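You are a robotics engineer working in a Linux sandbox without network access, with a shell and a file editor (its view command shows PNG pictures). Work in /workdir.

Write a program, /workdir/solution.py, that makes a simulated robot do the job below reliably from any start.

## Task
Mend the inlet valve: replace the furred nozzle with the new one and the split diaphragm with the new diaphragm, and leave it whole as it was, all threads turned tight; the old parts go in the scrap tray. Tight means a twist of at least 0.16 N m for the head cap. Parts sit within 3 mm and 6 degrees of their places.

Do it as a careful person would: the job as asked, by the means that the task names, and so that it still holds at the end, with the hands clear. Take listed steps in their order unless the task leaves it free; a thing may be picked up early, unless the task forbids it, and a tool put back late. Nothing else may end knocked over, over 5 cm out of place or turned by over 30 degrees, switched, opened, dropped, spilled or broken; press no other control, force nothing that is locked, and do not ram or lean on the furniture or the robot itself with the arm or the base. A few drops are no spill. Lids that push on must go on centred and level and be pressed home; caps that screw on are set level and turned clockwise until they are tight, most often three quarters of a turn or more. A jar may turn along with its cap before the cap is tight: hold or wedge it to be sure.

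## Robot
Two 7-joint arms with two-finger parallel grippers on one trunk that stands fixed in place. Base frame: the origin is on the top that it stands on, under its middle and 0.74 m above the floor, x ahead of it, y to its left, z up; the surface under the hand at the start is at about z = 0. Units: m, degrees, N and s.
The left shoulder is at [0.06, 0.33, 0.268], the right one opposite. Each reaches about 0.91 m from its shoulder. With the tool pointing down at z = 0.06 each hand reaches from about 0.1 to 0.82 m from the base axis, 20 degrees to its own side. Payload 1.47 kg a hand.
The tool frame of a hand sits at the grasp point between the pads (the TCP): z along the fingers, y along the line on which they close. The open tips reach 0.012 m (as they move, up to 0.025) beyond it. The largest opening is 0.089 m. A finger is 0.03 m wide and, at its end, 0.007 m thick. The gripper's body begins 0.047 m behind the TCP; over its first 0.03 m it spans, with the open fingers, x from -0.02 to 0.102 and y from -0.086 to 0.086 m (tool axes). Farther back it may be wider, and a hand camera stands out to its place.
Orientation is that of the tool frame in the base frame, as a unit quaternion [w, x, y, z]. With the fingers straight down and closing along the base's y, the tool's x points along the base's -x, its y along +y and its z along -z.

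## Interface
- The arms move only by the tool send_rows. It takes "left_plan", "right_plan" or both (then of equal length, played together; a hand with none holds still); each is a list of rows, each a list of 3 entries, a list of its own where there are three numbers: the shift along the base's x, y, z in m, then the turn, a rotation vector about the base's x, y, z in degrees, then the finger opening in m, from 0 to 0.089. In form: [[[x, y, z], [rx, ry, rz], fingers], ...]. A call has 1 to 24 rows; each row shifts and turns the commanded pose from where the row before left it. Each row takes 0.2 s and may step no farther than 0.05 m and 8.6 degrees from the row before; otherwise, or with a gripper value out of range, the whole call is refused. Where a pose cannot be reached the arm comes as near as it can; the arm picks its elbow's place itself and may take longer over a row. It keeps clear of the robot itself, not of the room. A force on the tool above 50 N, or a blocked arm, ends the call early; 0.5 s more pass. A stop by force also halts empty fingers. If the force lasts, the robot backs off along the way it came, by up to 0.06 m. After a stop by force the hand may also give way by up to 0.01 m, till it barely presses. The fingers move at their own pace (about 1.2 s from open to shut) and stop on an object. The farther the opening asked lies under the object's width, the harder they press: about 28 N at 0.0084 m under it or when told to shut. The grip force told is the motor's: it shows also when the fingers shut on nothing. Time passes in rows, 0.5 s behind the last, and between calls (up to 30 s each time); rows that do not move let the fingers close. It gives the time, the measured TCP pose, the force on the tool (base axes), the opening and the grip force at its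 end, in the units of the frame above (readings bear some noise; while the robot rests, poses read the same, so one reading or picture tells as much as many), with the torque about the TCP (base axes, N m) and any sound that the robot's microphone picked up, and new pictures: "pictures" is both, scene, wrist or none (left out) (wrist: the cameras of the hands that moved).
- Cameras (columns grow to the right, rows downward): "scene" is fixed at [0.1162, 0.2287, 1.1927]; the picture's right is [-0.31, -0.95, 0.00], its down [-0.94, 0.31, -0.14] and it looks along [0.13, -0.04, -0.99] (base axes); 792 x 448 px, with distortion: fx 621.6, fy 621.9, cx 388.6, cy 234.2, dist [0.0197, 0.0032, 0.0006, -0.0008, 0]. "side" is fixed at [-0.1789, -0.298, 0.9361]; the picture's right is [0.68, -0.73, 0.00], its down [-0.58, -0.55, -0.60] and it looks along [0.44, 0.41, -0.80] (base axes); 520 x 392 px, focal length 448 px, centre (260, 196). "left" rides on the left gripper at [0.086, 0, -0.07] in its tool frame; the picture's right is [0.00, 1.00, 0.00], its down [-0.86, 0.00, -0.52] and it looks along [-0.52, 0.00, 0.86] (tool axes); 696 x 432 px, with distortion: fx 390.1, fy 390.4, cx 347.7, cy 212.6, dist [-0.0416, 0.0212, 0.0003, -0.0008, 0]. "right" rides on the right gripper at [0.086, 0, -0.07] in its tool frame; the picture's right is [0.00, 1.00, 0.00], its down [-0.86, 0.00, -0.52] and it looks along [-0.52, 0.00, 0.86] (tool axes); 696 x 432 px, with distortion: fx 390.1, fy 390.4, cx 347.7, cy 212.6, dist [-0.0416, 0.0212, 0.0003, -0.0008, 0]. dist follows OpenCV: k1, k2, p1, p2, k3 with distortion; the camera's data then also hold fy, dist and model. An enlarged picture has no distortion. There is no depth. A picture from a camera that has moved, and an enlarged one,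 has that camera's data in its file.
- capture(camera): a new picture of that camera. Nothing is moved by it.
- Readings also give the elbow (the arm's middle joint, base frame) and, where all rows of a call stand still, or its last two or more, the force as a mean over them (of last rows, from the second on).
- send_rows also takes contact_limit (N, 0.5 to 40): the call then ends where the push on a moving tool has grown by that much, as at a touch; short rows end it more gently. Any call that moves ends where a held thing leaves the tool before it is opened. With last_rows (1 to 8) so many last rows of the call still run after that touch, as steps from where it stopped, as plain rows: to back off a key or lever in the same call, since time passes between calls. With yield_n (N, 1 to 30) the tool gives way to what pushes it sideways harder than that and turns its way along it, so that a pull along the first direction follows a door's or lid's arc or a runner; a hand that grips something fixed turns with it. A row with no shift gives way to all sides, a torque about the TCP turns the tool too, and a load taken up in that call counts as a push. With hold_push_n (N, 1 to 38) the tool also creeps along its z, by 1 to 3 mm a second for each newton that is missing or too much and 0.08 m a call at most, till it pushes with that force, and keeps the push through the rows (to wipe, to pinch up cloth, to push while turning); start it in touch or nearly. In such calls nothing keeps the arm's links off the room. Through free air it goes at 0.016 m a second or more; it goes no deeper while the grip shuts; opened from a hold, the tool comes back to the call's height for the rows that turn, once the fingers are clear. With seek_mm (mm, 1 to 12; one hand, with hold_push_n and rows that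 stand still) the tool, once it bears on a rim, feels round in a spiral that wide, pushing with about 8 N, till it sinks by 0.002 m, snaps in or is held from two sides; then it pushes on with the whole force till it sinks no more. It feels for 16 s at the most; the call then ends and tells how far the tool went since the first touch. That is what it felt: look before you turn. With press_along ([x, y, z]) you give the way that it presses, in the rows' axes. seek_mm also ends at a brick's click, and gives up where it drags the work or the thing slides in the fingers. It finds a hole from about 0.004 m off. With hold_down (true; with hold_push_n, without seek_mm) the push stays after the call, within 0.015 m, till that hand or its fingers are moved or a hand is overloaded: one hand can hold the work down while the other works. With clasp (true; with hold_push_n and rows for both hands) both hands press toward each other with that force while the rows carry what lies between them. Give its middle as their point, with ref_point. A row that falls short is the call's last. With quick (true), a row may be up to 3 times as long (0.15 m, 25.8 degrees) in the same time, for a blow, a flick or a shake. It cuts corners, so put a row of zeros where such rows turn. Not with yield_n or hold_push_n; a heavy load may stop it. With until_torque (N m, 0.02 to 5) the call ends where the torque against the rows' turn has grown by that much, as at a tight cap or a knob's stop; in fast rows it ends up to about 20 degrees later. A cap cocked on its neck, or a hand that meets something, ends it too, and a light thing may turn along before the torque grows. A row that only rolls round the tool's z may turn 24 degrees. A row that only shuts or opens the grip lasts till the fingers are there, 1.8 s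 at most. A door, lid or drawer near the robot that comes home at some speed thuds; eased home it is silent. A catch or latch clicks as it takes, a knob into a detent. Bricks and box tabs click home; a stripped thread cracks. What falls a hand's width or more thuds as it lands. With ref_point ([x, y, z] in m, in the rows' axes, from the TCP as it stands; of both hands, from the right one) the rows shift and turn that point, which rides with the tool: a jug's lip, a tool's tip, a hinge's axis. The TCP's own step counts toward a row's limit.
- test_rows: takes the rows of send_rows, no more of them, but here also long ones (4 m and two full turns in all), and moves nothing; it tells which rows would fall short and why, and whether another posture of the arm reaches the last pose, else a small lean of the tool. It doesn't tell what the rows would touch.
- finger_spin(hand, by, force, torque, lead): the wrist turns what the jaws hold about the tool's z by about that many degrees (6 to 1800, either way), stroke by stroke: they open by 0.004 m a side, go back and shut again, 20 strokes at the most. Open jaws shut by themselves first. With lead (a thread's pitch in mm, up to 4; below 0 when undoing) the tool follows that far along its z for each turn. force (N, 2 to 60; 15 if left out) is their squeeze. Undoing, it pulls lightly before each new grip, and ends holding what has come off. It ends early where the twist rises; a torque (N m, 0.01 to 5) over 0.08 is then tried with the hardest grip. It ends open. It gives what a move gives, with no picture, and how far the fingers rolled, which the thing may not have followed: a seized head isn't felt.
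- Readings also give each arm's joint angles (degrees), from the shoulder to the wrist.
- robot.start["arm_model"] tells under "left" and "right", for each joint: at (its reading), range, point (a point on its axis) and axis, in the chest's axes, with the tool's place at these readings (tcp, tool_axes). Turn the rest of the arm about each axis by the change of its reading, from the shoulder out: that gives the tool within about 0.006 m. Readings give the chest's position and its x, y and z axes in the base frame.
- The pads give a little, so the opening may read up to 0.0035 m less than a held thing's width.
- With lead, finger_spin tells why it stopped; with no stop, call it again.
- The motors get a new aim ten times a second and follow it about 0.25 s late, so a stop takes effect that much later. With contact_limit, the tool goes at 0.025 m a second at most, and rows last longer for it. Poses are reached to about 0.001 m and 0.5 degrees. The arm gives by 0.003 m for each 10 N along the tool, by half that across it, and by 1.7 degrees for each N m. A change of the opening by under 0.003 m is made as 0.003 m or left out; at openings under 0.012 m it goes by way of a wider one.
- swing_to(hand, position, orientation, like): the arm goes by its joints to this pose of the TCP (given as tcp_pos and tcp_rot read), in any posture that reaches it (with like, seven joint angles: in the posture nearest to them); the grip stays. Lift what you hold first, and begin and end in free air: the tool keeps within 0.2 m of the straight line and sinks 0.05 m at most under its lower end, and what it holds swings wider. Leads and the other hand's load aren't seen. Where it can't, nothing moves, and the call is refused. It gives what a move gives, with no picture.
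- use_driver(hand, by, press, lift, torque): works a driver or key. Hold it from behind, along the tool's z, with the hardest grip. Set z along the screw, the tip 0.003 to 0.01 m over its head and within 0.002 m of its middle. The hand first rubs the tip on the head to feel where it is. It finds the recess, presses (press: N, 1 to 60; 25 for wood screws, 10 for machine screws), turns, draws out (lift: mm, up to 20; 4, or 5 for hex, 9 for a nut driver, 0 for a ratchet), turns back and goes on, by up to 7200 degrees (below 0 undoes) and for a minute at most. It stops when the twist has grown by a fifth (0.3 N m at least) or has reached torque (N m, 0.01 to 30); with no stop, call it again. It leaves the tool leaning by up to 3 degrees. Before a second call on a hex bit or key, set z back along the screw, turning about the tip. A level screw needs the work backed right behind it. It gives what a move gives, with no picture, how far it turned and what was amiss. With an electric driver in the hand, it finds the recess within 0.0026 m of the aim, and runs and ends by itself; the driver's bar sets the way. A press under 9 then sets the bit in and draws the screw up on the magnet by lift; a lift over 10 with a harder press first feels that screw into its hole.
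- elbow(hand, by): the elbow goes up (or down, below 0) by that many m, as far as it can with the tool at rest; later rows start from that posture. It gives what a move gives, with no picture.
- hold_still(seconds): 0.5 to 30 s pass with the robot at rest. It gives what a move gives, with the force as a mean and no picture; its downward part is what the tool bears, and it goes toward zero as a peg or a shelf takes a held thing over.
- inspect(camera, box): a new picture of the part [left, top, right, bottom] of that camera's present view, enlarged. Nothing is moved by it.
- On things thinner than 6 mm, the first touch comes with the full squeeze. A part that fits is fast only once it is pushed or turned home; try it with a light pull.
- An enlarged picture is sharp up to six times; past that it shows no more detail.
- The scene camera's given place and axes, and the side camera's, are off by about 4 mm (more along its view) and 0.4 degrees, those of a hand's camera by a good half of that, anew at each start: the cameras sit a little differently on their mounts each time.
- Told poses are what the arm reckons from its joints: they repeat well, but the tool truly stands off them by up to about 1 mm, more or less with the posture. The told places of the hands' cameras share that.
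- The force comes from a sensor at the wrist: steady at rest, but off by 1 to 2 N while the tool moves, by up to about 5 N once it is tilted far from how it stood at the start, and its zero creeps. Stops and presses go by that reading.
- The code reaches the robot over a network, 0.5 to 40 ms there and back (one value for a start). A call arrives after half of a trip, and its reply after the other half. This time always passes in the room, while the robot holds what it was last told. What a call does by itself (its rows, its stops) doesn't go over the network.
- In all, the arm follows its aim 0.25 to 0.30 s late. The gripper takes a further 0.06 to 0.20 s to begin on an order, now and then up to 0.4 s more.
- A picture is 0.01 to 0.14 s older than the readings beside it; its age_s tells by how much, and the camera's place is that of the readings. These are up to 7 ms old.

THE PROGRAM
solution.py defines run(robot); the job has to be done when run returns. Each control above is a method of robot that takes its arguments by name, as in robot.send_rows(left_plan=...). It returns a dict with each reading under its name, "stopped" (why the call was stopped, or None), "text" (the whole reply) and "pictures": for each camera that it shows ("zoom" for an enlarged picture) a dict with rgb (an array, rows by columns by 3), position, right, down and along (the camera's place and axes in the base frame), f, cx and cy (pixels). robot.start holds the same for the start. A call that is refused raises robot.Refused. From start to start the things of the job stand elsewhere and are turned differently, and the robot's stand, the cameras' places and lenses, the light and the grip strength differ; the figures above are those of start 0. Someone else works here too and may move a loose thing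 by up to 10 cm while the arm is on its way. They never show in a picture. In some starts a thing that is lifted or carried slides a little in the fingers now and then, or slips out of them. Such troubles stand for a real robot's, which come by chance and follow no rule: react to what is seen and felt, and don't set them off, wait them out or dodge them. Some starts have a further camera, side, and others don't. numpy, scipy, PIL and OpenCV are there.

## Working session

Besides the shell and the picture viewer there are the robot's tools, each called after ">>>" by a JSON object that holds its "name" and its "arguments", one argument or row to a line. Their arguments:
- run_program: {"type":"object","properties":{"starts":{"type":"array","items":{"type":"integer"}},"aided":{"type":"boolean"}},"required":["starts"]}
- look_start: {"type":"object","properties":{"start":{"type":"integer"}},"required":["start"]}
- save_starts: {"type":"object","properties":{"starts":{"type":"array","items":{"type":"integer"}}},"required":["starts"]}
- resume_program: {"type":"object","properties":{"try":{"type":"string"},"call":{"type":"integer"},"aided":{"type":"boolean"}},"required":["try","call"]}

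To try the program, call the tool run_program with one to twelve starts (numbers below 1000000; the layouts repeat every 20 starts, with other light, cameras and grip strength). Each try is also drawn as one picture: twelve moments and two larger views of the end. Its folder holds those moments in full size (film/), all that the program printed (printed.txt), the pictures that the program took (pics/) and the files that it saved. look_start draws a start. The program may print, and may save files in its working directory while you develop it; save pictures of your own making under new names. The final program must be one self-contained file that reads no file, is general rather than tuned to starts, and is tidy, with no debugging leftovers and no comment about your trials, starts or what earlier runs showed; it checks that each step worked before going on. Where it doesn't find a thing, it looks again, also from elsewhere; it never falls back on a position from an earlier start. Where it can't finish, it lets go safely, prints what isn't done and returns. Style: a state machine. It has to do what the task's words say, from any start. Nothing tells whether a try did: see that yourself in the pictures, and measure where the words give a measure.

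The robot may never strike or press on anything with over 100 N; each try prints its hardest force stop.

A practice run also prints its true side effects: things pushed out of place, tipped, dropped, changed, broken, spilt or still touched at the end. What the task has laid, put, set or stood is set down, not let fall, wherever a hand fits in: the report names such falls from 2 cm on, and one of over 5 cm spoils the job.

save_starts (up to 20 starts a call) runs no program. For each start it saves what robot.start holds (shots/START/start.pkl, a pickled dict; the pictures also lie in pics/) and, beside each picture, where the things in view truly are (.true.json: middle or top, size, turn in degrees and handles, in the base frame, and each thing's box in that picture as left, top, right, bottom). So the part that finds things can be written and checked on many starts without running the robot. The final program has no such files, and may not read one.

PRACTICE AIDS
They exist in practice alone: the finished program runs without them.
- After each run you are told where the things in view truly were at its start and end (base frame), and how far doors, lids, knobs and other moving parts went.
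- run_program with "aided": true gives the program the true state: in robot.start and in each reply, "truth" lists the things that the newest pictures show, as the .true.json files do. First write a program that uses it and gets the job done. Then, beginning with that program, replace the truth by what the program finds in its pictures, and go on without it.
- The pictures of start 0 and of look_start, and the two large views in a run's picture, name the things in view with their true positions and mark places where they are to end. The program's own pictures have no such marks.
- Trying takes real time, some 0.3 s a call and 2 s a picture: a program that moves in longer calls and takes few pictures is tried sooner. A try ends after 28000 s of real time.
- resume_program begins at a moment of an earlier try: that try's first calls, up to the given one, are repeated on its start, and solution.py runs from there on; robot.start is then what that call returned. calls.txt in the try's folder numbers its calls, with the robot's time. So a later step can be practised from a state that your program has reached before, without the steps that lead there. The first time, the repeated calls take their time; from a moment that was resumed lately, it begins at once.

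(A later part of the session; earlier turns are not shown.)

```bash
cd /workdir; ls; ls src dev; wc -l src/*.py; cat dev/mk.sh; cat src/p1_geometry.py src/p2_models.py
```

```text
dev
pics
runs
shots
solution.py
src
start0
dev:
base.py
e1.py
e2.py
e3.py
e4.py
e5.py
e6.py
e7.py
e8.py
e9.py
f1.py
inj1.py
inj2.py
last.sh
lg.sh
lib.py
m2.py
meas.py
mk.sh
mont.py
sub.py
t1.py
t10.py
t11.py
t12.py
t13.py
t14.py
t15.py
t16.py
t17.py
t18.py
t19.py
t2.py
t20.py
t21.py
t22.py
t23.py
t24.py
t25.py
t26.py
t27.py
t28.py
t29.py
t3.py
t30.py
t31.py
t32.py
t33.py
t34.py
t35.py
t36.py
t37.py
t38.py
t39.py
t4.py
t5.py
t6.py
t7.py
t8.py
t9.py
tail.py
v.py

src:
p1_geometry.py
p2_models.py
p3_vision.py
p4_arm.py
p5_plan.py
p6_bench.py
p7_job.py
   286 src/p1_geometry.py
   231 src/p2_models.py
   296 src/p3_vision.py
   234 src/p4_arm.py
   245 src/p5_plan.py
   321 src/p6_bench.py
   491 src/p7_job.py
  2104 total
#!/bin/bash
cd /workdir; cat src/p[1-9]*.py > solution.py; [ "$1" = final ] || cat dev/tail.py $1 >> solution.py; python3 -c "import ast;ast.parse(open('solution.py').read())"
"""Mend the inlet valve: strip it, scrap the old nozzle and diaphragm, and build it up with the new ones.

The hand cameras are calibrated on the fingers. Every thing is found by its colour and then measured by
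fitting the edges of its shape. Grips and paths are chosen for clearance. A state machine runs the steps,
checks each one and repeats it where it did not work.
"""
import copy
import itertools
from collections import Counter
from contextlib import contextmanager, suppress
from enum import Enum
from functools import cached_property, lru_cache
from typing import NamedTuple

import cv2
import numpy as np
from scipy import ndimage
from scipy.spatial.transform import Rotation

MM = 0.001
X, Y, Z = np.eye(3)


class Trouble(Exception):
    """A step did not work; it may be tried again."""


class Unseen(Trouble):
    """A look did not show what it was meant to."""


class NoGrip(Trouble):
    """No grip takes a part from where it is to where it has to go."""


class Misfit(Trouble):
    """A part did not go home, which may be the fault of the part before it."""


# ---------------------------------------------------------------------------------------------- poses

def shift(x=0.0, y=0.0, z=0.0):
    pose = np.eye(4)
    pose[:3, 3] = x, y, z
    return pose


def turn(axis, degrees=1.0):
    """A turn about the origin, by the rotation vector axis * degrees."""
    pose = np.eye(4)
    pose[:3, :3] = cv2.Rodrigues(np.radians(np.asarray(axis, float) * degrees))[0]
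    return pose


def inverse(pose):
    return np.linalg.inv(pose)


def apply(pose, points):
    return np.asarray(points) @ pose[:3, :3].T + pose[:3, 3]


def raised(pose, height):
    return shift(z=height) @ pose


def backed(pose, distance):
    """A tool's pose, drawn back along its fingers."""
    return pose @ shift(z=-distance)


def unit(vectors):
    vectors = np.asarray(vectors, float)
    return vectors / np.maximum(np.linalg.norm(vectors, axis=-1, keepdims=True), 1e-12)


def length(vector):
    return float(np.linalg.norm(vector))


def heading(vector):
    return float(np.degrees(np.arctan2(vector[1], vector[0])))


def wrapped(degrees):
    return (degrees + 180.0) % 360.0 - 180.0


def angle(a, b):
    return float(np.degrees(np.arccos(np.clip(unit(a) @ unit(b), -1.0, 1.0))))


def turn_between(start, end):
    """The rotation vector, in degrees and base axes, from one pose to another."""
    return Rotation.from_matrix(end[:3, :3] @ start[:3, :3].T).as_rotvec(degrees=True)


def aligning(a, b):
    """The shortest turn that takes direction a to direction b."""
    axis = np.cross(a, b)
    if length(axis) < 1e-9:
        axis = np.cross(a, X if abs(a[0]) < 0.9 else Y)
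    return turn(unit(axis), angle(a, b))


def placed(position, rotation):
    pose = rotation.copy()
    pose[:3, 3] = position
    return pose


def stepped(pose, step, spin):
    """The pose after a shift and a turn about its own origin, both in base axes."""
    return placed(pose[:3, 3] + step, turn(spin) @ pose)


def apart(a, b):
    return length(a[:3, 3] - b[:3, 3])


def line(start, end, step, degrees=8.0):
    """Evenly spaced poses after start, up to end."""
    way, spin = end[:3, 3] - start[:3, 3], turn_between(start, end)
    count = int(max(length(way) / step, length(spin) / degrees)) + 1
    return [stepped(start, way * k / count, spin * k / count) for k in range(1, count + 1)]


# --------------------------------------------------------------------------------------------- solids

class Solid:
    """A simple solid, centred in its own frame. Its sizes are given in mm and kept in m."""

    def __init__(self, middle, half, frame, drawn):
        self.half = np.abs(half) * MM
        self.frame = (np.eye(4) if frame is None else frame) @ shift(*(np.asarray(middle) * MM))
        self.drawn = drawn

    def hides(self, points, eye):
        """Which of the points lie behind this solid, seen from the eye."""
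        ray = eye - points
        ray[np.abs(ray) < 1e-9] = 1e-9
        a, b = (-self.half - points) / ray, (self.half - points) / ray
        enter = np.maximum(np.minimum(a, b).max(1), 0.0)
        leave = np.minimum(np.maximum(a, b).min(1), 1.0)
        hidden = leave > enter
        if hidden.any():
            along = enter[hidden, None] + (leave - enter)[hidden, None] * np.linspace(0.03, 0.97, 14)
            probes = points[hidden, None] + along[..., None] * ray[hidden, None]
            hidden[hidden] = (self.distance(probes) < -0.12 * MM).any(1)
        return hidden


class Box(Solid):
    """A box between the given limits, rounded by bevel. drawn names the axes along which it shows edges."""

    def __init__(self, x, y, z, bevel=0.0, frame=None, drawn="x y z"):
        limits = np.array([x, y, z], float)
        super().__init__(limits.mean(1), (limits[:, 1] - limits[:, 0]) / 2, frame, drawn)
        self.bevel = bevel * MM

    def distance(self, points):
        out = np.abs(points) - (self.half - self.bevel)
        return np.linalg.norm(np.maximum(out, 0.0), axis=-1) + np.minimum(out.max(-1), 0.0) - self.bevel

    def hull(self):
        signs = np.array(list(itertools.product((-1, 1), repeat=3)))
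        if not self.bevel:
            return signs * self.half
        return np.vstack([signs * (self.half - self.bevel * (1 - axis)) for axis in np.eye(3)])

    def skin(self, step):
        ticks = [np.linspace(-h, h, int(np.ceil(2 * h / step)) + 1) for h in self.half]
        grid = np.stack(np.meshgrid(*ticks), -1).reshape(-1, 3)
        grid = grid[(np.abs(grid) > self.half - 1e-9).any(1)]
        core = np.clip(grid, self.bevel - self.half, self.half - self.bevel)
        return core + unit(grid - core) * self.bevel

    def edges(self, eye, step):
        """Points and tangents of the lines that may show as edges from the eye."""
        core = self.half - self.bevel
        for k, signs in itertools.product(range(3), itertools.product((-1, 1), repeat=2)):
            across = [(k + 1) % 3, (k + 2) % 3]
            facing = np.array(signs) * eye[across] > self.half[across]
            if "xyz"[k] not in self.drawn or not facing.any() or (facing.all() and self.bevel > 1.2 * MM):
                continue
            corner, outward = np.zeros(3), np.zeros(3)
            corner[across], outward[across] = signs * core[across], signs
            normal = unit(outward if facing.all() else np.cross(np.eye(3)[k], eye - corner))
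            along = np.linspace(-0.9, 0.9, int(2 * core[k] / step) + 2) * core[k]
            points = corner + normal * np.sign(normal @ outward) * self.bevel + np.outer(along, np.eye(3)[k])
            yield points, np.tile(np.eye(3)[k], (len(points), 1))


class Round(Solid):
    """A cylinder, cone or tube about z. Radius and bore are numbers, or pairs for its foot and its top."""

    def __init__(self, radius, z, bore=0.0, at=(0, 0), frame=None, drawn="foot side top"):
        self.radius, self.bore = np.broadcast_to(radius, 2) * MM, np.broadcast_to(bore, 2) * MM
        widest = np.max(radius)
        super().__init__([*at, np.mean(z)], [widest, widest, (z[1] - z[0]) / 2], frame, drawn)

    def distance(self, points):
        reach, z = np.hypot(points[..., 0], points[..., 1]), points[..., 2]
        ends = (-self.half[2], self.half[2])
        side = reach - np.interp(z, ends, self.radius)
        if self.bore.any():
            side = np.maximum(side, np.interp(z, ends, self.bore) - reach)
        end = np.abs(z) - self.half[2]
        return np.hypot(np.maximum(side, 0.0), np.maximum(end, 0.0)) + np.minimum(np.maximum(side, end), 0.0)

    @staticmethod
    def circle(radius, z, count):
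        a = np.arange(count) * 2 * np.pi / count
        return np.stack([radius * np.cos(a), radius * np.sin(a), np.full(count, z)], 1)

    def hull(self):
        return np.vstack([self.circle(r, s * self.half[2], 20) for r, s in zip(self.radius, (-1, 1))])

    def skin(self, step):
        height = self.half[2]
        levels = np.linspace(-height, height, int(np.ceil(2 * height / step)) + 1)
        rings = [(np.interp(z, (-height, height), self.radius), z) for z in levels]
        for outer, inner, z in zip(self.radius, self.bore, (-height, height)):
            rings += [(r, z) for r in np.arange(inner, outer - step / 2, step)]
        return np.vstack([self.circle(r, z, int(2 * np.pi * r / step) + 4) for r, z in rings])

    def edges(self, eye, step):
        """Points and tangents of the rims, and of the two lines where the side turns away from the eye."""
        height = self.half[2]
        for outer, inner, z, end in zip(self.radius, self.bore, (-height, height), ("foot", "top")):
            for radius in (outer, inner):
                if end in self.drawn and radius > 0:
                    points = self.circle(radius, z, int(2 * np.pi * radius / step) + 8)
                    yield points, unit(np.cross(Z, points))
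        seen = self.radius.mean() + (self.radius[1] - self.radius[0]) * eye[2] / (2 * height)
        if "side" in self.drawn and abs(seen) < np.hypot(*eye[:2]) and height > step / 2:
            for side in (-1, 1):
                a = np.arctan2(eye[1], eye[0]) + side * np.arccos(seen / np.hypot(*eye[:2]))
                foot, top = (np.array([r * np.cos(a), r * np.sin(a), z])
                             for r, z in zip(self.radius, (-height, height)))
                points = foot + np.outer(np.linspace(0.1, 0.9, int(2 * height / step) + 1), top - foot)
                yield points, np.tile(unit(top - foot), (len(points), 1))


class Shape:
    """A rigid thing made of solids. A scene is a list of (shape, pose) pairs."""

    def __init__(self, *solids):
        self.solids = solids
        self.hulls = [apply(solid.frame, solid.hull()) for solid in solids]
        self.corners = np.vstack(self.hulls)
        self.low, self.high = self.corners.min(0), self.corners.max(0)
        self.middle, self.size = (self.low + self.high) / 2, self.high - self.low
        self._skins = {}

    def at(self, pose):
        """Its solids, moved by the pose."""
        solids = [copy.copy(solid) for solid in self.solids]
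        for solid in solids:
            solid.frame = pose @ solid.frame
        return solids

    def skin(self, step):
        """Points all over the surface."""
        if step not in self._skins:
            self._skins[step] = np.vstack([apply(solid.frame, solid.skin(step)) for solid in self.solids])
        return self._skins[step]

    def edges(self, eye, step):
        points, tangents = [np.empty((0, 3))], [np.empty((0, 3))]
        for solid in self.solids:
            for line, along in solid.edges(apply(inverse(solid.frame), eye), step):
                points.append(apply(solid.frame, line))
                tangents.append(along @ solid.frame[:3, :3].T)
        return np.vstack(points), np.vstack(tangents)


def hidden(points, eye, scene):
    """Which of the points something in the scene hides from the eye."""
    result = np.zeros(len(points), bool)
    for shape, pose in scene:
        for solid in shape.solids:
            back = inverse(pose @ solid.frame)
            result |= solid.hides(apply(back, points), apply(back, eye))
    return result



# --------------------------------------------------------------------------------------------- models
# The valve's frame lies on the table under the cap's axis, with the float towards -y.
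# A loose part's frame lies at its foot, with z along its axis.

FORK = Shape(
    Box((-9.3, 9.3), (-68, -52), (79, 169)),
    Box((-9.4, -4.4), (-68, -52), (169, 184), bevel=0.8),
    Box((4.4, 9.4), (-68, -52), (169, 184), bevel=0.8),
    Box((-9, 9), (-72, -48), (163, 173), drawn=""))
BODY = Shape(
    Round(19.5, (90, 110), drawn=""),
    Round(21, (110, 122), drawn="side top"),
    Round(12.3, (122, 125.5), bore=6.3, drawn="top"))
BASE = Shape(
    Box((-45, 45), (-218, 50), (0, 6)),
    Round(21, (6, 8), drawn="top"),
    Round(19, (8, 24), drawn=""),
    Round(11, (24, 90), drawn="side"),
    Box((-5, 5), (0, 37), (50, 108), drawn=""),
    Box((-4, 4), (-52, 0), (72, 96), drawn=""),
    Round(8, (6, 105), at=(0, -155), drawn="side"),
    Box((-21, 21), (-190, -120), (105, 110)))
NOZZLE = Shape(
    Round(5.6, (0, 12.5), drawn="foot side"),
    Round(8, (12.5, 22.6)),
    Round((8, 3.5), (22.6, 27), bore=1.5, drawn="side top"))
RING = Shape(
    Round(19.2, (0, 19), bore=13),
    Round(19.5, (19, 22), bore=16.5, drawn="side top"))
DIAPHRAGM = Shape(
    Round(16, (0, 3)),
    Round(6, (3, 13)))
CAP = Shape(
    Round(25.5, (0, 33), drawn="foot"),
    Round((25.5, 23.6), (33, 37.5), drawn="top"),
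    Round(11, (37.5, 48.5)),
    Round(3.5, (48.5, 58.5), drawn="foot side"),
    Round((3.5, 2.7), (58.5, 59.2), drawn="top"))
PIN = Shape(
    Round(6.4, (0, 14)),
    Round(2.5, (14, 38.5), drawn="foot side"),
    Round((2.5, 1.2), (38.5, 42), drawn="side top"))
FLOAT = Box((-38.5, 55), (-27, 27), (0, 53), bevel=10)
FLOAT_ARM = Shape(
    FLOAT,
    Box((-153, 19.5), (-4.05, 4.05), (63, 72.8), bevel=0.7),
    Box((-95, -79), (-4.05, 4.05), (60, 74.2), bevel=0.7),
    Box((1, 15), (-3.5, 3.5), (53, 63), drawn=""))
TRAY = Shape(
    Box((-75, 75), (-55, 55), (0, 4), drawn=""),
    *(Box((-75, 75), (side * 52, side * 55), (0, 30), drawn="x") for side in (-1, 1)),
    *(Box((side * 72, side * 75), (-55, 55), (0, 30), drawn="y") for side in (-1, 1)))
BLOCK = Shape(Box((-55, 55), (-30, 30), (0, 18)))
LEAFLET = Shape(
    Box((-210, 210), (-96, 96), (0, 2), drawn="x y"),
    Box((-210, 210), (0, 2), (0, 297), frame=shift(y=-96 * MM) @ turn(X, -27)),
    Box((-142, 142), (-20, 96), (0, 130), drawn=""))
ROBOT = Shape(
    Round(52, (0, 95)),
    Box((-110, 75), (-26, 26), (90, 112)),
    Box((-28, 15), (-20, 20), (0, 700), frame=shift(z=0.11) @ turn(Y, -12)),
    *(Round(radius, z, at=(60, side * 330)) for side in (-1, 1) for radius, z in ((65, (0, 12)), (52, (12, 330)))))
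WALL = Shape(Box((0, 100), (-1000, 1000), (0, 1000), drawn=""))
PALM = Shape(
    Box((-24, 24), (-50, 50), (-75, -47)),
    Box((-38, 38), (-48, 48), (-150, -75)),
    Box((-58, -30), (-25, 25), (-112, -73)),
    Box((68, 104), (-16, 16), (-90, -52)),
    Box((30, 86), (-6, 6), (-125, -75)),
    Round(45, (-290, -150)))


def fingertip(opening):
    """How far the fingertips reach beyond the TCP."""
    return np.interp(opening / MM, (0, 13, 20, 30, 40, 55, 70, 89),
                     (23.8, 25.0, 24.8, 24.6, 23.8, 21.7, 18.3, 11.1)) * MM


@lru_cache(maxsize=None)
def fingers(opening):
    """Both fingers in the tool's frame: pad, backing plate, rib, hinge and links."""
    gap, tip = opening / 2 / MM, fingertip(opening) / MM
    return Shape(*(Box((-half, half), (side * inner, side * outer), z, drawn=drawn)
                   for side in (-1, 1) for half, inner, outer, z, drawn in (
        (15, gap, gap + 2, (tip - 39, tip - 1), "x z"),
        (16, gap + 2, gap + 7, (tip - 40, tip), "x z"),
        (10, gap + 7, gap + 13, (tip - 40, tip - 11), ""),
        (12, gap + 2, gap + 21, (tip - 55, tip - 35), ""),
        (10, gap + 2, 50 + 0.82 * gap, (-75, tip - 48), ""))))


class Seat(NamedTuple):
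    """A part's place in the valve, in the valve's frame."""
    pose: np.ndarray
    depth: float                  # how far the part goes in
    play: float                   # how far from its place it may show
    host: Shape                   # what shows where the seat is
    mouth: tuple                  # the middle of the seat's opening
    way: np.ndarray = Z           # the direction in which the part comes out
    sight: tuple = (0.015, 0.0)   # the tool's x and y at which the mouth shows past the held part
    short: float = 5 * MM         # how far short of its place a touch may come when the part is in
    askew: float = 0.0            # the tilt, in degrees, that shows it to be caught on the rim, if that can happen


NOZZLE_POSE, RING_POSE, DIAPHRAGM_POSE, CAP_POSE = (shift(z=z * MM) for z in (113, 122, 141, 112.4))
FLOAT_POSE = shift(0, -0.147, 0.110) @ turn(Z, -90)
PIN_POSE = shift(-0.0245, -0.06, 0.177) @ turn(Y, 90)
CAP_TURNS, CAP_LEAD = 4, 2.5 * MM

NOZZLE_SEAT = Seat(NOZZLE_POSE, 12 * MM, 2 * MM, BODY, (0, 0, 0.125))
RING_SEAT = Seat(RING_POSE, 18 * MM, 2 * MM, Shape(*BODY.solids, *NOZZLE.at(NOZZLE_POSE)), (0, 0, 0.125))
DIAPHRAGM_SEAT = Seat(DIAPHRAGM_POSE, 3 * MM, 2.2 * MM, Shape(*RING.at(RING_POSE)), (0, 0, 0.144), askew=3.7)
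CAP_SEAT = Seat(raised(CAP_POSE, CAP_TURNS * CAP_LEAD), 32 * MM, 4.5 * MM,
                Shape(*BODY.solids, *RING.at(RING_POSE), *DIAPHRAGM.at(DIAPHRAGM_POSE)), (0, 0, 0.144))
FLOAT_SEAT = Seat(FLOAT_POSE, 14 * MM, 3 * MM, FORK, (0, -0.06, 0.18), sight=(0.06, 0.03))
PIN_SEAT = Seat(PIN_POSE, 27 * MM, 2.5 * MM,
                Shape(*FORK.solids, *FLOAT_ARM.at(FLOAT_POSE)[1:]), (0, -0.06, 0.18), way=-X, short=2 * MM)
TRAY_FLOOR = 4 * MM
STAND = Shape(*BASE.solids, *BODY.solids, *FORK.solids)
WHOLE_VALVE = Shape(*STAND.solids, *CAP.at(CAP_POSE), *FLOAT_ARM.at(FLOAT_POSE), *PIN.at(PIN_POSE))


class Thing:
    """Something on the table, and where it is believed to be.

    colour is that of its patch, which is the whole shape unless given. outline is a solid whose top is
    looked for while the thing stands upright.
    """

    def __init__(self, name, shape, colour, outline=None, patch=None):
        self.name, self.shape, self.colour, self.outline = name, shape, colour, outline
        self.patch = patch or shape
        self.radius = length(shape.size) / 2
        self.slack = (max(self.radius / 15 / MM, 4),) * 2 + (0, 0, 0, 3)    # for a fit where it is believed to rest
        self.pose = None
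        self.measured = False     # whether the pose is good enough to work by

    @property
    def middle(self):
        return apply(self.pose, self.shape.middle)


class Grip:
    """A way to hold a part; sizes are given in mm.

    In the given frame the fingers close along y on a width, between two heights, and enough of that span
    should lie on the pads. The tool comes from above, turned about y by one of the pitches and about z by
    one of the flips, at places that are step apart. The hand has to keep off the solid avoid. When held,
    the width reads less by give.
    """

    def __init__(self, width, between, enough, frame=np.eye(4), pitches=range(-180, 180, 15), flips=(0,), step=3,
                 avoid=None, give=0.5):
        self.width, self.between, self.enough, self.step = (np.multiply(v, MM) for v in (width, between, enough, step))
        self.frame, self.pitches, self.flips, self.avoid = frame, pitches, flips, avoid
        self.opening, self.squeeze = self.width + 13 * MM, max(self.width - 10 * MM, 3 * MM)
        self.held, self.soft = self.width - give * MM, give > 1


def by_the_ends(shape):
    return Grip(shape.size[2] / MM, (-2, 2), 4, shift(*shape.middle) @ turn(Y, -90) @ turn(Z, 90), (0,), (0, 180))


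class Kind(NamedTuple):
    """A kind of loose part. Tilts are in degrees, about y for a round part and about x for the float arm."""
    shape: Shape
    seat: Seat
    grips: tuple             # the usual one first
    rests: tuple             # the tilts at which it lies still, the usual one first
    tips: tuple = ()         # tilts from which it falls into its usual rest
    is_round: bool = True
    patch: Shape = None


KINDS = {
    "nozzle": Kind(NOZZLE, NOZZLE_SEAT,
                   (Grip(16, (12.5, 22.5), 9), Grip(16, (12.5, 22.5), 9, pitches=(-30, -26, 26, 30), step=1),
                    by_the_ends(NOZZLE)), (0, 90)),
    "ring": Kind(RING, RING_SEAT, (Grip(39, (0, 22), 14), by_the_ends(RING)), (0, 90, 180), (30,)),
    "diaphragm": Kind(DIAPHRAGM, DIAPHRAGM_SEAT,
                      (Grip(12, (3, 13), 7, avoid=DIAPHRAGM.solids[0], give=1.5), Grip(32, (0, 3), 3, give=4.5)),
                      (0, 135, 180), (50,)),
    "cap": Kind(CAP, CAP_SEAT, (Grip(51, (4, 33), 22), by_the_ends(CAP)), (0, 90), (30,)),
    "pin": Kind(PIN, PIN_SEAT, (Grip(13, (0, 14), 11), by_the_ends(PIN)), (90, 0), (50,)),
    "float": Kind(FLOAT_ARM, FLOAT_SEAT,
                  (Grip(54, (12, 43), 20, np.eye(4), (-15, 0, 15), (0, 180), avoid=FLOAT_ARM.solids[1]),
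                   *(Grip(9.8, (-4, 4), 8, shift(-0.06, 0, 0.068) @ turn(X, side), (0,), (0, 180), avoid=FLOAT)
                     for side in (-90, 90))),
                  (0, 90), (26,), is_round=False, patch=Shape(FLOAT))}


class Part(Thing):
    """A loose part of the valve."""

    def __init__(self, name, kind, colour):
        self.kind = kind = KINDS[kind]
        super().__init__(name, kind.shape, colour, patch=kind.patch)
        self.seat, self.is_round = kind.seat, kind.is_round
        self.grip = kind.grips[0]     # the grip in use
        self.fitted = False           # whether it is in its seat
        self.suspect = False          # whether it has to come out of its seat to be fitted anew
        self.remedy = None            # the state that it has to go through before it can go where it belongs
        self.sought = []              # the points at which it has been looked for in vain

    def alike(self, pose):
        """All poses in which it looks the same as in this one."""
        if not self.is_round:
            return pose[None]
        axis = pose[:3, 2]
        level = unit(np.cross(Z, axis) if 1 < angle(axis, Z) < 179 else np.cross(axis, X))
        pose = pose.copy()
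        pose[:3, :2] = np.column_stack([np.cross(level, axis), level])
        return np.array([pose @ turn(Z, spin) for spin in range(0, 360, 15)])

    def resting(self, tilts, yaws=range(0, 360, 15)):
        """Its poses on the table, with its middle over the origin, when tipped either way by each of the tilts."""
        poses = [turn(Z, yaw) @ turn(Y if self.is_round else X, tilt) @ shift(*-self.shape.middle)
                 for tilt in sorted({wrapped(side * tilt) for tilt in tilts for side in (-1, 1)}) for yaw in yaws]
        return [raised(pose, -apply(pose, self.shape.corners)[:, 2].min()) for pose in poses]

    def settled(self, pose, levels):
        """The pose made exact where the part seems to lie still on one of the levels, or None."""
        middle, pose = apply(pose, self.shape.middle), self.alike(pose)[0]
        rest = min(self.resting(self.kind.rests, [0]), key=lambda rest: angle(rest[2, :3], pose[2, :3]))
        up, height = pose[:3, :3] @ rest[2, :3], apply(rest, self.shape.middle)[2]
        level = min(levels, key=lambda level: abs(level + height - middle[2]))
        if angle(up, Z) > 7 or abs(level + height - middle[2]) > 4 * MM:
            return None
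        return placed((*middle[:2], level + height), aligning(up, Z) @ pose) @ shift(*-self.shape.middle)
```

```bash
cd /workdir; cat src/p3_vision.py src/p4_arm.py
```

```text
# --------------------------------------------------------------------------------------------- vision

# Limits of redness, blueness and lightness. The first two are log ratios to green, less those of the table.
COLOURS = {
    "table": ((-0.045, 0.045), (-0.08, 0.06), (3.5, 9.0)),
    "wood": ((0.01, 0.12), (-0.25, -0.03), (3.5, 9.0)),
    "brown": ((0.06, 0.5), (-0.13, 0.1), (2.8, 5.1)),
    "red": ((0.3, 9.0), (-0.3, 0.4), (0.0, 9.0)),
    "orange": ((0.25, 9.0), (-9.0, -0.08), (0.0, 9.0)),
    "blue": ((-9.0, -0.22), (0.28, 9.0), (0.0, 9.0)),
    "pale": ((-0.08, -0.022), (-0.02, 0.125), (4.0, 9.0)),
    "grey": ((-0.07, 0.2), (0.03, 0.135), (3.4, 5.0)),
    "white": ((-0.085, -0.015), (0.04, 0.17), (4.3, 9.0)),
    "black": ((-0.2, 0.03), (0.08, 0.4), (0.0, 4.5))}
FAINT_EDGE = 0.012


def sample(image, pixels):
    """The image's values at an array of pixels with two or three dimensions."""
    grid = np.asarray(pixels, np.float32)
    if grid.ndim == 2:
        return sample(image, grid[:, None])[:, 0]
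    return cv2.remap(image, grid, None, cv2.INTER_LINEAR)


def tones(rgb):
    """Redness, blueness and lightness of each pixel."""
    level = np.log(cv2.blur(rgb.astype(np.float32), (3, 3)) + 8)
    return np.dstack([level[..., 0] - level[..., 1], level[..., 2] - level[..., 1], level.mean(2)])


def edge_map(rgb):
    """Thin edges: for each pixel its strength, 0 to 1, times the cosine and sine of twice its direction."""
    level = cv2.GaussianBlur(np.log(rgb.astype(np.float32) + 30), (0, 0), 1.1)
    dx, dy = cv2.Sobel(level, -1, 1, 0, scale=1 / 8), cv2.Sobel(level, -1, 0, 1, scale=1 / 8)
    double = np.dstack([(dx * dx - dy * dy).mean(2), (2 * dx * dy).mean(2)])
    power = np.hypot(double[..., 0], double[..., 1])
    across = np.arctan2(double[..., 1], double[..., 0]) / 2
    step = np.dstack([np.cos(across), np.sin(across)])
    grid = np.dstack(np.meshgrid(np.arange(rgb.shape[1]), np.arange(rgb.shape[0])))
    ridge = (power >= sample(power, grid + step)) & (power > sample(power, grid - step))
    return double * (ridge / (power + FAINT_EDGE ** 2))[..., None]


def doubled(normals):
    return np.column_stack([2 * normals[:, 0] ** 2 - 1, 2 * normals[:, 0] * normals[:, 1]])


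class View:
    """A picture and the pose of its camera. screen is what of the robot stands in the way, and tint is the
    redness and blueness of the table in this camera."""

    def __init__(self, picture, pose=None, screen=(), tint=(0.0, 0.0)):
        self.rgb, self.screen, self.tint = picture["rgb"], list(screen), tint
        told = np.column_stack([picture[key] for key in ("right", "down", "along", "position")])
        self.pose = np.vstack([told, [0, 0, 0, 1]]) if pose is None else pose
        self.eye = self.pose[:3, 3]
        self.focal = np.array([picture["f"], picture.get("fy", picture["f"])], float)
        self.centre = np.array([picture["cx"], picture["cy"]], float)
        self.dist = np.array(picture.get("dist", np.zeros(5)), float)
        self.size = np.array(self.rgb.shape[1::-1])

    def project(self, points):
        local = apply(inverse(self.pose), points)
        x, y = (local[..., k] / np.maximum(local[..., 2], MM) for k in (0, 1))
        k1, k2, p1, p2, k3 = self.dist
        r2 = np.minimum(x * x + y * y, 1.5)
        scale = 1 + r2 * (k1 + r2 * (k2 + r2 * k3)) + np.clip(2 * p1 * y + 2 * p2 * x, -0.1, 0.1)
        return np.stack([x * scale + p2 * r2, y * scale + p1 * r2], -1) * self.focal + self.centre

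    def on_level(self, pixels, height):
        """Where the rays through the pixels meet the level plane at that height."""
        lens = np.array([[self.focal[0], 0, self.centre[0]], [0, self.focal[1], self.centre[1]], Z])
        flat = cv2.undistortPoints(np.asarray(pixels, float).reshape(-1, 1, 2), lens, self.dist)[:, 0]
        rays = np.column_stack([flat, np.ones(len(flat))]) @ self.pose[:3, :3].T
        return self.eye + rays * ((height - self.eye[2]) / np.minimum(rays[:, 2:], -0.02))

    def scale(self, point):
        """Pixels to the metre at a point."""
        return self.focal[0] / max((point - self.eye) @ self.pose[:3, 2], 0.03)

    def frames(self, points):
        pixels = self.project(points)
        return ((pixels > 3) & (pixels < self.size - 4)).all(-1)

    def shows(self, points, scene=()):
        seen = self.frames(points)
        seen[seen] = ~hidden(points[seen], self.eye, self.screen + list(scene))
        return seen

    @cached_property
    def edges(self):
        return edge_map(self.rgb)

    @cached_property
    def tones(self):
        return tones(self.rgb)

    @cached_property
    def unscreened(self):
        return ~self.silhouette(self.screen, grow=4)

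    def coloured(self, colour):
        low, high = np.array(COLOURS[colour]).T + (*self.tint, 0.0)
        return cv2.inRange(self.tones, low, high) > 0

    def silhouette(self, scene, grow=0, above=-np.inf):
        """A mask of the scene, or of those of its solids that rise above a height."""
        mask = np.zeros(self.size[::-1], np.uint8)
        for shape, pose in scene:
            for hull in shape.hulls:
                points = apply(pose, hull)
                points = points[(points - self.eye) @ self.pose[:3, 2] > 5 * MM]
                if len(points) > 2 and points[:, 2].max() > above:
                    pixels = np.clip(self.project(points), -8000, 8000).round().astype(np.int32)
                    cv2.fillConvexPoly(mask, cv2.convexHull(pixels), 1)
        return (cv2.dilate(mask, np.ones((2 * grow + 1,) * 2, np.uint8)) if grow else mask) > 0

    def filling(self, shape, pose, colour, scene=()):
        """The part of the shape's visible surface that has the colour, or None where too little shows."""
        points = apply(pose, shape.skin(length(shape.size) / 25))
        points = points[self.shows(points, [(shape, pose), *scene])]
        if len(points) < 12:
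            return None
        return float(sample(self.coloured(colour).astype(np.float32), self.project(points)).mean())

    def blobs(self, colour, masked):
        """The pixels of each patch of that colour. A dark colour is also told from shadows by darker limits."""
        coloured = self.coloured(colour) & self.unscreened & ~masked
        lightest, blobs = COLOURS[colour][2][1], []
        for limit in lightest - np.arange(0.0, 1.0, 0.3 if lightest < 5 else 1.0):
            mask = (coloured & (self.tones[..., 2] < limit)).astype(np.uint8)
            for operation in (cv2.MORPH_OPEN, cv2.MORPH_CLOSE):
                mask = cv2.morphologyEx(mask, operation, np.ones((3, 3), np.uint8))
            labels = ndimage.label(mask)[0]
            blobs += [np.column_stack(cells[::-1]) for cells in ndimage.value_indices(labels, ignore_value=0).values()]
        return blobs


class Trace:
    """The visible edges of a shape in one view, and how they move there along six freedoms."""

    def __init__(self, view, shape, pose, scene, freedoms):
        self.view = view
        middle = apply(pose, shape.middle)
        self.window = max(1.0, 0.15 * MM * view.scale(middle))
        step = max(4 / view.scale(middle), length(shape.size) / 90)
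        points, tangents = shape.edges(apply(inverse(pose), view.eye), step)
        points, tangents = apply(pose, points), tangents @ pose[:3, :3].T
        own = ~hidden(points, view.eye, [(shape, pose)])
        seen = own & view.shows(points, scene)
        self.count, self.share = int(seen.sum()), seen.sum() / max(own.sum(), 1)
        points, tangents = points[seen], tangents[seen]
        self.pixels = view.project(points)
        along = unit(view.project(points + 0.1 * MM * tangents) - self.pixels)
        self.normals = np.column_stack([-along[:, 1], along[:, 0]])
        self.double = doubled(self.normals)
        self.motion = np.stack([(view.project(apply(freedoms(0.01 * step), points)) - self.pixels) * 100
                                for step in np.eye(6)], -1)
        self.slope = np.einsum("ni,nik->nk", self.normals, self.motion)

    def agreement(self, edges, pixels):
        """How strong an edge of the right direction lies at each of an (edge point, place) array of pixels."""
        found = sample(edges, pixels)
        along = np.einsum("nmi,ni->nm", found, self.double)
        return np.maximum(2 * along - np.hypot(found[..., 0], found[..., 1]), 0.0)

    def profile(self, reach):
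        offsets = np.arange(-np.ceil(reach), np.ceil(reach) + 1)
        pixels = self.pixels[:, None] + offsets[:, None] * self.normals[:, None]
        return offsets, self.agreement(self.view.edges, pixels)


class Fit:
    """Fits a shape to the edges in some views, starting from a rough pose.

    slack is how far that pose may be off: three shifts in mm and three turns in degrees, along the axes
    of the given frame. Afterwards pose is the result, share the part of the shape's edges that could be
    seen, support the part of those that the pictures show, and weakest the same for the least borne-out freedom.
    """

    def __init__(self, shape, pose, views, slack, scene=(), frame=None):
        self.shape, self.views, self.scene = shape, views, list(scene)
        self.pose, self.slack, self.offset = pose, np.array(slack, float), np.zeros(6)
        self.axes = np.eye(3) if frame is None else frame[:3, :3]
        self.share = self.support = self.weakest = 0.0
        window = self.search()
        for window in (window, window / 2, 1.0):
            self.refine(window)
        self.judge()

    def freedoms(self, step):
        middle, step = apply(self.pose, self.shape.middle), step * self.slack
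        return shift(*(middle + self.axes @ step[:3] * MM)) @ turn(self.axes @ step[3:]) @ shift(*-middle)

    def traces(self):
        traces = [Trace(view, self.shape, self.pose, self.scene, self.freedoms) for view in self.views]
        return [trace for trace in traces if trace.count >= 8]

    def move(self, step):
        self.pose = self.freedoms(step) @ self.pose
        self.offset = self.offset + step

    def search(self):
        """Tries a grid of poses on blurred edges and takes the best. Gives the grid's step in pixels."""
        traces = self.traces()
        if not traces:
            return 1.0
        slope = np.vstack([trace.slope for trace in traces])
        directions = np.linalg.svd(slope, full_matrices=False)[2]
        travel = 0.7 * np.percentile(np.abs(slope @ directions.T), 97, axis=0)
        step = 1.5
        while np.prod(2 * np.round(travel / step) + 1) > 2500:
            step *= 1.15
        ticks = [np.arange(-n, n + 1) * step / max(t, step) for t, n in zip(travel, np.round(travel / step))]
        grid = np.stack(np.meshgrid(*ticks), -1).reshape(-1, 6) @ directions
        score = np.zeros(len(grid))
        for trace in traces:
            blurred = cv2.GaussianBlur(trace.view.edges, (0, 0), step)
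            pixels = trace.pixels[:, None] + np.einsum("nik,mk->nmi", trace.motion, grid)
            score += np.minimum(trace.agreement(blurred, pixels), 0.4 / step).sum(0)
        self.move(grid[np.argmax(score * np.exp(-0.06 * (grid ** 2).sum(1)))])
        return 1.5 * step

    def refine(self, widest):
        """Least squares, each edge point drawn to the edges in a window that narrows."""
        traces = self.traces()
        profiles = [trace.profile(3 * max(widest, trace.window) + 2) for trace in traces]
        step = np.zeros(6)
        for narrowing in np.geomspace(1.0, 0.5, 8):
            matrix, pull = 4 * np.eye(6), -4 * self.offset
            for trace, (offsets, strength) in zip(traces, profiles):
                window = max(widest * narrowing, trace.window)
                near = strength * np.exp(-0.5 * ((offsets - (trace.slope @ step)[:, None]) / window) ** 2)
                mass = near.sum(1) + 1e-9
                weight = mass / (mass + 0.3) * min(1.0, 120 / trace.count) / window ** 2
                matrix += trace.slope.T @ (trace.slope * weight[:, None])
                pull += trace.slope.T @ (weight * (near @ offsets) / mass)
            step = np.linalg.solve(matrix, pull)
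        self.move(step)

    def judge(self):
        traces = self.traces()
        if traces:
            found = np.concatenate([trace.profile(1.5 * trace.window)[1].sum(1) > 0.3 for trace in traces])
            weights = np.linalg.svd(np.vstack([trace.slope for trace in traces])[:, self.slack > 0], False)[0][found]
            self.support, self.weakest = float(found.mean()), float(np.linalg.eigvalsh(weights.T @ weights)[0])
            self.share = float(max(trace.share for trace in traces))


CELL = 3 * MM
PLAN = np.dstack(np.meshgrid(np.arange(-0.05, 0.85, CELL), np.arange(-0.7, 0.75, CELL)))


def cells(points):
    """The column and row on the plan of each point."""
    return ((points[..., :2] - PLAN[0, 0]) / CELL).round().astype(np.int32)


def on_plan(view, image, height):
    """An image from a view redrawn on the table's plan, as if all that it shows lay at that height."""
    return sample(image, view.project(np.dstack([PLAN, np.full(PLAN.shape[:2], height)])))


def upright_places(outline, views, count):
    """The likeliest poses on the table for a thing with this outline, a solid whose top is looked for."""
    height = outline.frame[2, 3] + outline.half[2]
    edges, cover = 0.0, 0.0
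    for view in views:
        known = cv2.erode(on_plan(view, view.unscreened.astype(np.float32), height), np.ones((5, 5))) > 0.99
        edges = edges + edge_map(on_plan(view, view.rgb, height)) * known[..., None]
        cover = cover + known
    edges = cv2.GaussianBlur((edges / np.sqrt(np.maximum(cover, 1))[..., None]).astype(np.float32), (0, 0), 1.2)
    points, tangents = Shape(outline).edges(outline.frame[:3, 3] + Z, CELL)
    top = (points[:, 2] > height - 0.5 * MM) & (np.abs(tangents[:, 2]) < 0.5)
    points, tangents = points[top] - outline.frame[:3, 3], tangents[top]
    reach = int(length(outline.half) / CELL) + 2
    yaws = [0.0] if isinstance(outline, Round) else np.arange(0, 180, np.degrees(2.5 / reach))
    best, best_yaw = np.zeros(PLAN.shape[:2], np.float32), np.zeros(PLAN.shape[:2])
    for yaw in yaws:
        spin = turn(Z, yaw)
        columns, rows = (apply(spin, points)[:, :2] / CELL + reach).round().astype(int).T
        kernel = np.zeros((2 * reach + 1, 2 * reach + 1, 2), np.float32)
        kernel[rows, columns] = -doubled(apply(spin, tangents))
        score = sum(cv2.filter2D(edges[..., k], -1, kernel[..., k], borderType=cv2.BORDER_CONSTANT) for k in (0, 1))
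        best_yaw[score > best] = yaw
        best = np.maximum(best, score)
    places = []
    for _ in range(count):
        cell = np.unravel_index(np.argmax(best), best.shape)
        best[np.linalg.norm(PLAN - PLAN[cell], axis=2) < 0.02] = 0
        places += [shift(*PLAN[cell]) @ turn(Z, best_yaw[cell] + flip) @ shift(*-outline.frame[:2, 3])
                   for flip in ((0,) if len(yaws) == 1 else (0, 180))]
    return places


# ----------------------------------------------------------------------------------------------- arms

WIDE_OPEN, LOOKING = 0.089, 0.06


class Arm:
    """The kinematics of one arm, with the elbow up.

    Its polar coordinates are the azimuth, radius and height of the TCP about the shoulder, the spin of the
    tool, which is 0 with the camera outwards, and two numbers for the tool's lean.
    """

    def __init__(self, start, side, tool):
        model = start["arm_model"][side]
        chest = np.array(start["chest axes"]).T
        self.points = np.array(model["point"]) @ chest.T + start["chest position"]
        self.axes = unit(np.array(model["axis"]) @ chest.T)
        self.at, self.limits, self.tool = np.array(model["at"]), np.array(model["range"]), tool
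        self.base, self.hand_length = self.points[0, :2], -apply(inverse(tool), self.points[5])[2]
        self.inward = -np.sign(self.base[1])
        self.refused = []     # poses that it was found not to reach

    def polar(self, poses):
        offset, x, z = poses[..., :2, 3] - self.base, poses[..., :3, 0], poses[..., :3, 2]
        levelled = x[..., :2] + z[..., :2] * x[..., 2:] / np.maximum(1 - z[..., 2:], 1e-6)
        azimuth, spin, towards = (np.degrees(np.arctan2(v[..., 1], v[..., 0])) for v in (offset, levelled, z))
        lean, towards = np.degrees(np.arccos(np.clip(-z[..., 2], -1, 1))), np.radians(towards - azimuth)
        return np.stack([azimuth, np.linalg.norm(offset, axis=-1), poses[..., 2, 3], wrapped(spin - azimuth),
                         lean * np.sin(towards), -lean * np.cos(towards)], -1)

    def pose(self, azimuth, radius, height, spin=0.0, *lean):
        return (shift(*self.base, height) @ turn(Z, azimuth) @ shift(radius) @ turn([*(lean or (0, 0)), 0])
                @ turn(Z, spin) @ turn(X, 180))

    def sweep(self, start, end, step):
        """Poses after start, up to end, along a line in polar coordinates."""
        a, b = self.polar(start), self.polar(end)
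        count = 1
        while True:
            poses = [self.pose(*(a + (b - a) * k / count)) for k in range(count + 1)]
            excess = max(max(apart(p, q) / step, length(turn_between(p, q)) / 8) for p, q in zip(poses, poses[1:]))
            if excess <= 1 and np.abs(b - a).max() < 30 * count:
                return poses[1:]
            count = max(int(count * excess), count) + 1

    def awkwardness(self, poses, spun=True):
        """A first guess at how badly each of the poses suits the arm, with or without regard to their spin."""
        azimuth, radius, _, spin, *lean = self.polar(poses).T
        lean, spin = np.hypot(*lean), np.abs(spin) * spun
        stretch = np.linalg.norm(poses[..., :3, 3] - self.hand_length * poses[..., :3, 2] - self.points[0], axis=-1).T
        other_arm = np.linalg.norm(poses[..., :2, 3] - self.base * (1, -1), axis=-1).T
        refusals = sum(np.linalg.norm(poses[..., :3, 3] - bad[:3, 3], axis=-1).T < 0.1 for bad in self.refused)
        cost = ((lean / 40) ** 2 + spin / 900 + np.maximum(spin - 115, 0) / 40
                + np.maximum(azimuth * self.inward - 60, 0) / 15 + 25 * np.maximum(0.34 - other_arm, 0)
                + 15 * np.maximum(0.29 - stretch, 0) + 6 * np.maximum(stretch - 0.52, 0) + 0.4 * refusals)
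        beyond = (lean > 66) | (spin > 152) | (radius < 0.13) | (other_arm < 0.18) | (stretch < 0.235) | (stretch > 0.7)
        return np.where(beyond, np.inf, cost)

    def chain(self, joints):
        """The tool's pose, and a point and the axis of each joint."""
        pose, points, axes = np.eye(4), [], []
        for point, axis, change in zip(self.points, self.axes, joints - self.at):
            points.append(apply(pose, point))
            axes.append(pose[:3, :3] @ axis)
            pose = pose @ shift(*point) @ turn(axis, change) @ shift(*-point)
        return pose @ self.tool, np.array(points), np.array(axes)

    def solve(self, pose):
        """Joint angles well within their limits that give the pose, or None."""
        if any(apart(pose, bad) < 0.025 and length(turn_between(pose, bad)) < 20 for bad in self.refused):
            return None
        azimuth, _, _, spin, _, _ = self.polar(pose)
        joints = np.array([azimuth * self.inward, 0, 0, 90, 0, 90, -spin * self.inward])
        for _ in range(40):
            tool, points, axes = self.chain(joints)
            error = np.concatenate([pose[:3, 3] - tool[:3, 3], 0.3 * np.radians(turn_between(tool, pose))])
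            if length(error) < 0.5 * MM:
                within = (joints > self.limits[:, 0] + 7) & (joints < self.limits[:, 1] - 7)
                return joints if within.all() else None
            slope = np.hstack([np.cross(axes, tool[:3, 3] - points), 0.3 * axes]).T
            slope[:, 2] = 0
            step = np.degrees(slope.T @ np.linalg.solve(slope @ slope.T + 1e-4 * np.eye(6), error))
            joints = joints + step * min(1.0, 25 / np.abs(step).max())
        return None

    def wrist(self, joints):
        """Points along the middle of the forearm's outer half and of the wrist."""
        points = self.chain(joints)[1]
        return np.vstack([np.linspace(points[3], points[5], 9)[4:], (points[5] + points[6]) / 2])


class Hand:
    """One arm's gripper, force sensor and camera. aim is the commanded pose, and pose the measured one."""

    def __init__(self, robot, side):
        self.robot, self.side = robot, side
        self.note(robot.start)
        self.arm = Arm(robot.start, side, self.pose)
        self.aim, self.opening = self.pose, WIDE_OPEN
        self.lens = robot.start["pictures"][side]
        self.mount = inverse(self.pose) @ View(self.lens).pose
        self.tint = (0.0, 0.0)
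        self.load = self.hold = None      # the part in the fingers, and its pose in the tool's frame
        self.home = self.arm.pose(-55 * self.arm.inward, 0.42, 0.42)
        self.home_joints = self.arm.solve(self.home).tolist()

    @property
    def idle(self):
        return apart(self.aim, self.home) < 0.01

    def note(self, reply):
        w, x, y, z = reply[self.side + "_tcp_rot"]
        self.pose = shift(*reply[self.side + "_tcp_pos"])
        self.pose[:3, :3] = Rotation.from_quat([x, y, z, w]).as_matrix()
        self.width = reply[self.side + "_grip_width"]
        self.force, self.torque = np.array(reply[self.side + "_ft_force"]), np.array(reply[self.side + "_torque"])
        self.settled = False

    def settle(self):
        if not self.settled:
            self.note(self.robot.hold_still(seconds=0.5))
            self.settled = True

    def rows(self, path):
        """Rows through the poses, and the aim that they leave after the robot's rounding."""
        rows, aim = [], self.aim
        for pose in path:
            step, spin = np.round(pose[:3, 3] - aim[:3, 3], 4), np.round(turn_between(aim, pose), 1)
            rows.append([step.tolist(), spin.tolist(), round(float(self.opening), 4)])
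            aim = stepped(aim, step, spin)
        return {self.side + "_plan": rows}, aim

    def can_follow(self, path, onward):
        picks = np.linspace(len(path) - 1, 0, min(len(path), 20)).round().astype(int)[::-1]
        reply = self.robot.test_rows(**self.rows([*(path[k] for k in picks), *onward])[0])
        return not any("would fall short" in key for key in reply)

    def follow(self, path, **limits):
        """Goes through the poses, one a row. Tells whether something stopped it."""
        for first in range(0, len(path), 24):
            plan, self.aim = self.rows(path[first:first + 24])
            reply = self.robot.send_rows(**plan, **limits)
            self.note(reply)
            if reply["stopped"]:
                self.aim = self.pose
            self.check_load()
            if reply["stopped"]:
                return True
        return False

    def go(self, path, **limits):
        """Follows a path through free air."""
        if self.follow(path, **limits):
            raise Trouble(f"the {self.side} hand met something on its way")
        for _ in range(3):
            if apart(self.pose, path[-1]) < 1.5 * MM and length(turn_between(self.pose, path[-1])) < 1.0:
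                return
            if self.settled:
                self.aim = self.pose
                self.follow(line(self.aim, path[-1], 0.01), contact_limit=10)
            self.settle()
        if apart(self.pose, path[-1]) > 4 * MM or length(turn_between(self.pose, path[-1])) > 2.5:
            self.aim = self.pose
            raise Trouble(f"the {self.side} hand fell short of its goal")

    def go_straight(self, goal, step=0.02, **limits):
        self.go(line(self.aim, goal, step), **limits)

    def feel(self, goal, force, step=MM):
        """Creeps towards the goal. Tells whether it touched something on the way."""
        return self.follow(line(self.aim, goal, step), contact_limit=force)

    def seek(self, direction):
        """Presses in a direction and feels round until the held part sinks into its seat."""
        plan, _ = self.rows([self.aim])
        self.note(self.robot.send_rows(**plan, hold_push_n=8, seek_mm=4, press_along=np.round(direction, 3).tolist()))
        self.aim = self.pose
        self.check_load()

    def swing_home(self):
        """Takes the home pose by the joints, so that the posture is known too."""
        x, y, z, w = Rotation.from_matrix(self.home[:3, :3]).as_quat().tolist()
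        self.note(self.robot.swing_to(hand=self.side, position=self.home[:3, 3].tolist(), orientation=[w, x, y, z],
                                      like=self.home_joints))
        self.aim = self.home if apart(self.pose, self.home) < 3 * MM else self.pose

    def set_fingers(self, opening):
        self.opening = opening
        self.follow([self.aim])

    def open(self, opening):
        self.load = self.hold = None
        self.set_fingers(opening)

    def close_on(self, part):
        self.set_fingers(part.grip.squeeze)
        if abs(self.width - part.grip.held) > 3.2 * MM:
            self.open(part.grip.opening)
            part.measured = part.fitted
            raise Trouble(f"the fingers did not close on the {part.name}")

    def check_load(self):
        if self.load and self.width < self.load.grip.held - 4 * MM:
            part, part.pose, part.measured = self.load, self.pose @ self.hold, False
            self.load = self.hold = None
            raise Trouble(f"the {part.name} slipped out of the fingers")

    def look(self, point=None, radius=None, past_load=True):
        """A view from the hand's camera, enlarged round the point if one is given."""
        self.settle()
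        camera, screen = self.pose @ self.mount, [(fingers(round(self.width, 4)), self.pose)]
        if self.load and past_load:
            screen.append((self.load.shape, self.pose @ self.hold))
        if point is not None:
            whole = View(self.lens, camera)
            half = np.clip(radius * whole.scale(point), 42, None) * whole.size / whole.size[1]
            if half[1] < 0.4 * whole.size[1]:
                middle = np.clip(whole.project(point), half, whole.size - half - 1)
                box = np.concatenate([middle - half, middle + half]).round().astype(int).tolist()
                return View(self.robot.inspect(camera=self.side, box=box)["pictures"]["zoom"], camera, screen, self.tint)
        return View(self.robot.capture(camera=self.side)["pictures"][self.side], camera, screen, self.tint)

    def calibrate(self, views):
        """Corrects the camera's mount by where the fingers show, and learns the table's tint."""
        seen = [View({**self.lens, "rgb": view.rgb}, self.mount) for view in views]
        fit = Fit(fingers(round(self.width, 4)), np.eye(4), seen, (10, 10, 10, 0.3, 0.3, 0.3))
        if fit.support < 0.55:
            raise Trouble(f"the {self.side} camera does not show its fingers")
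        correction = inverse(self.mount) @ inverse(fit.pose) @ self.mount
        self.mount = self.mount @ correction
        self.tint = np.median(np.vstack([view.tones[view.unscreened] for view in views]), 0)[:2]
        return [View({**self.lens, "rgb": view.rgb}, view.pose @ correction, view.screen, self.tint) for view in views]
```

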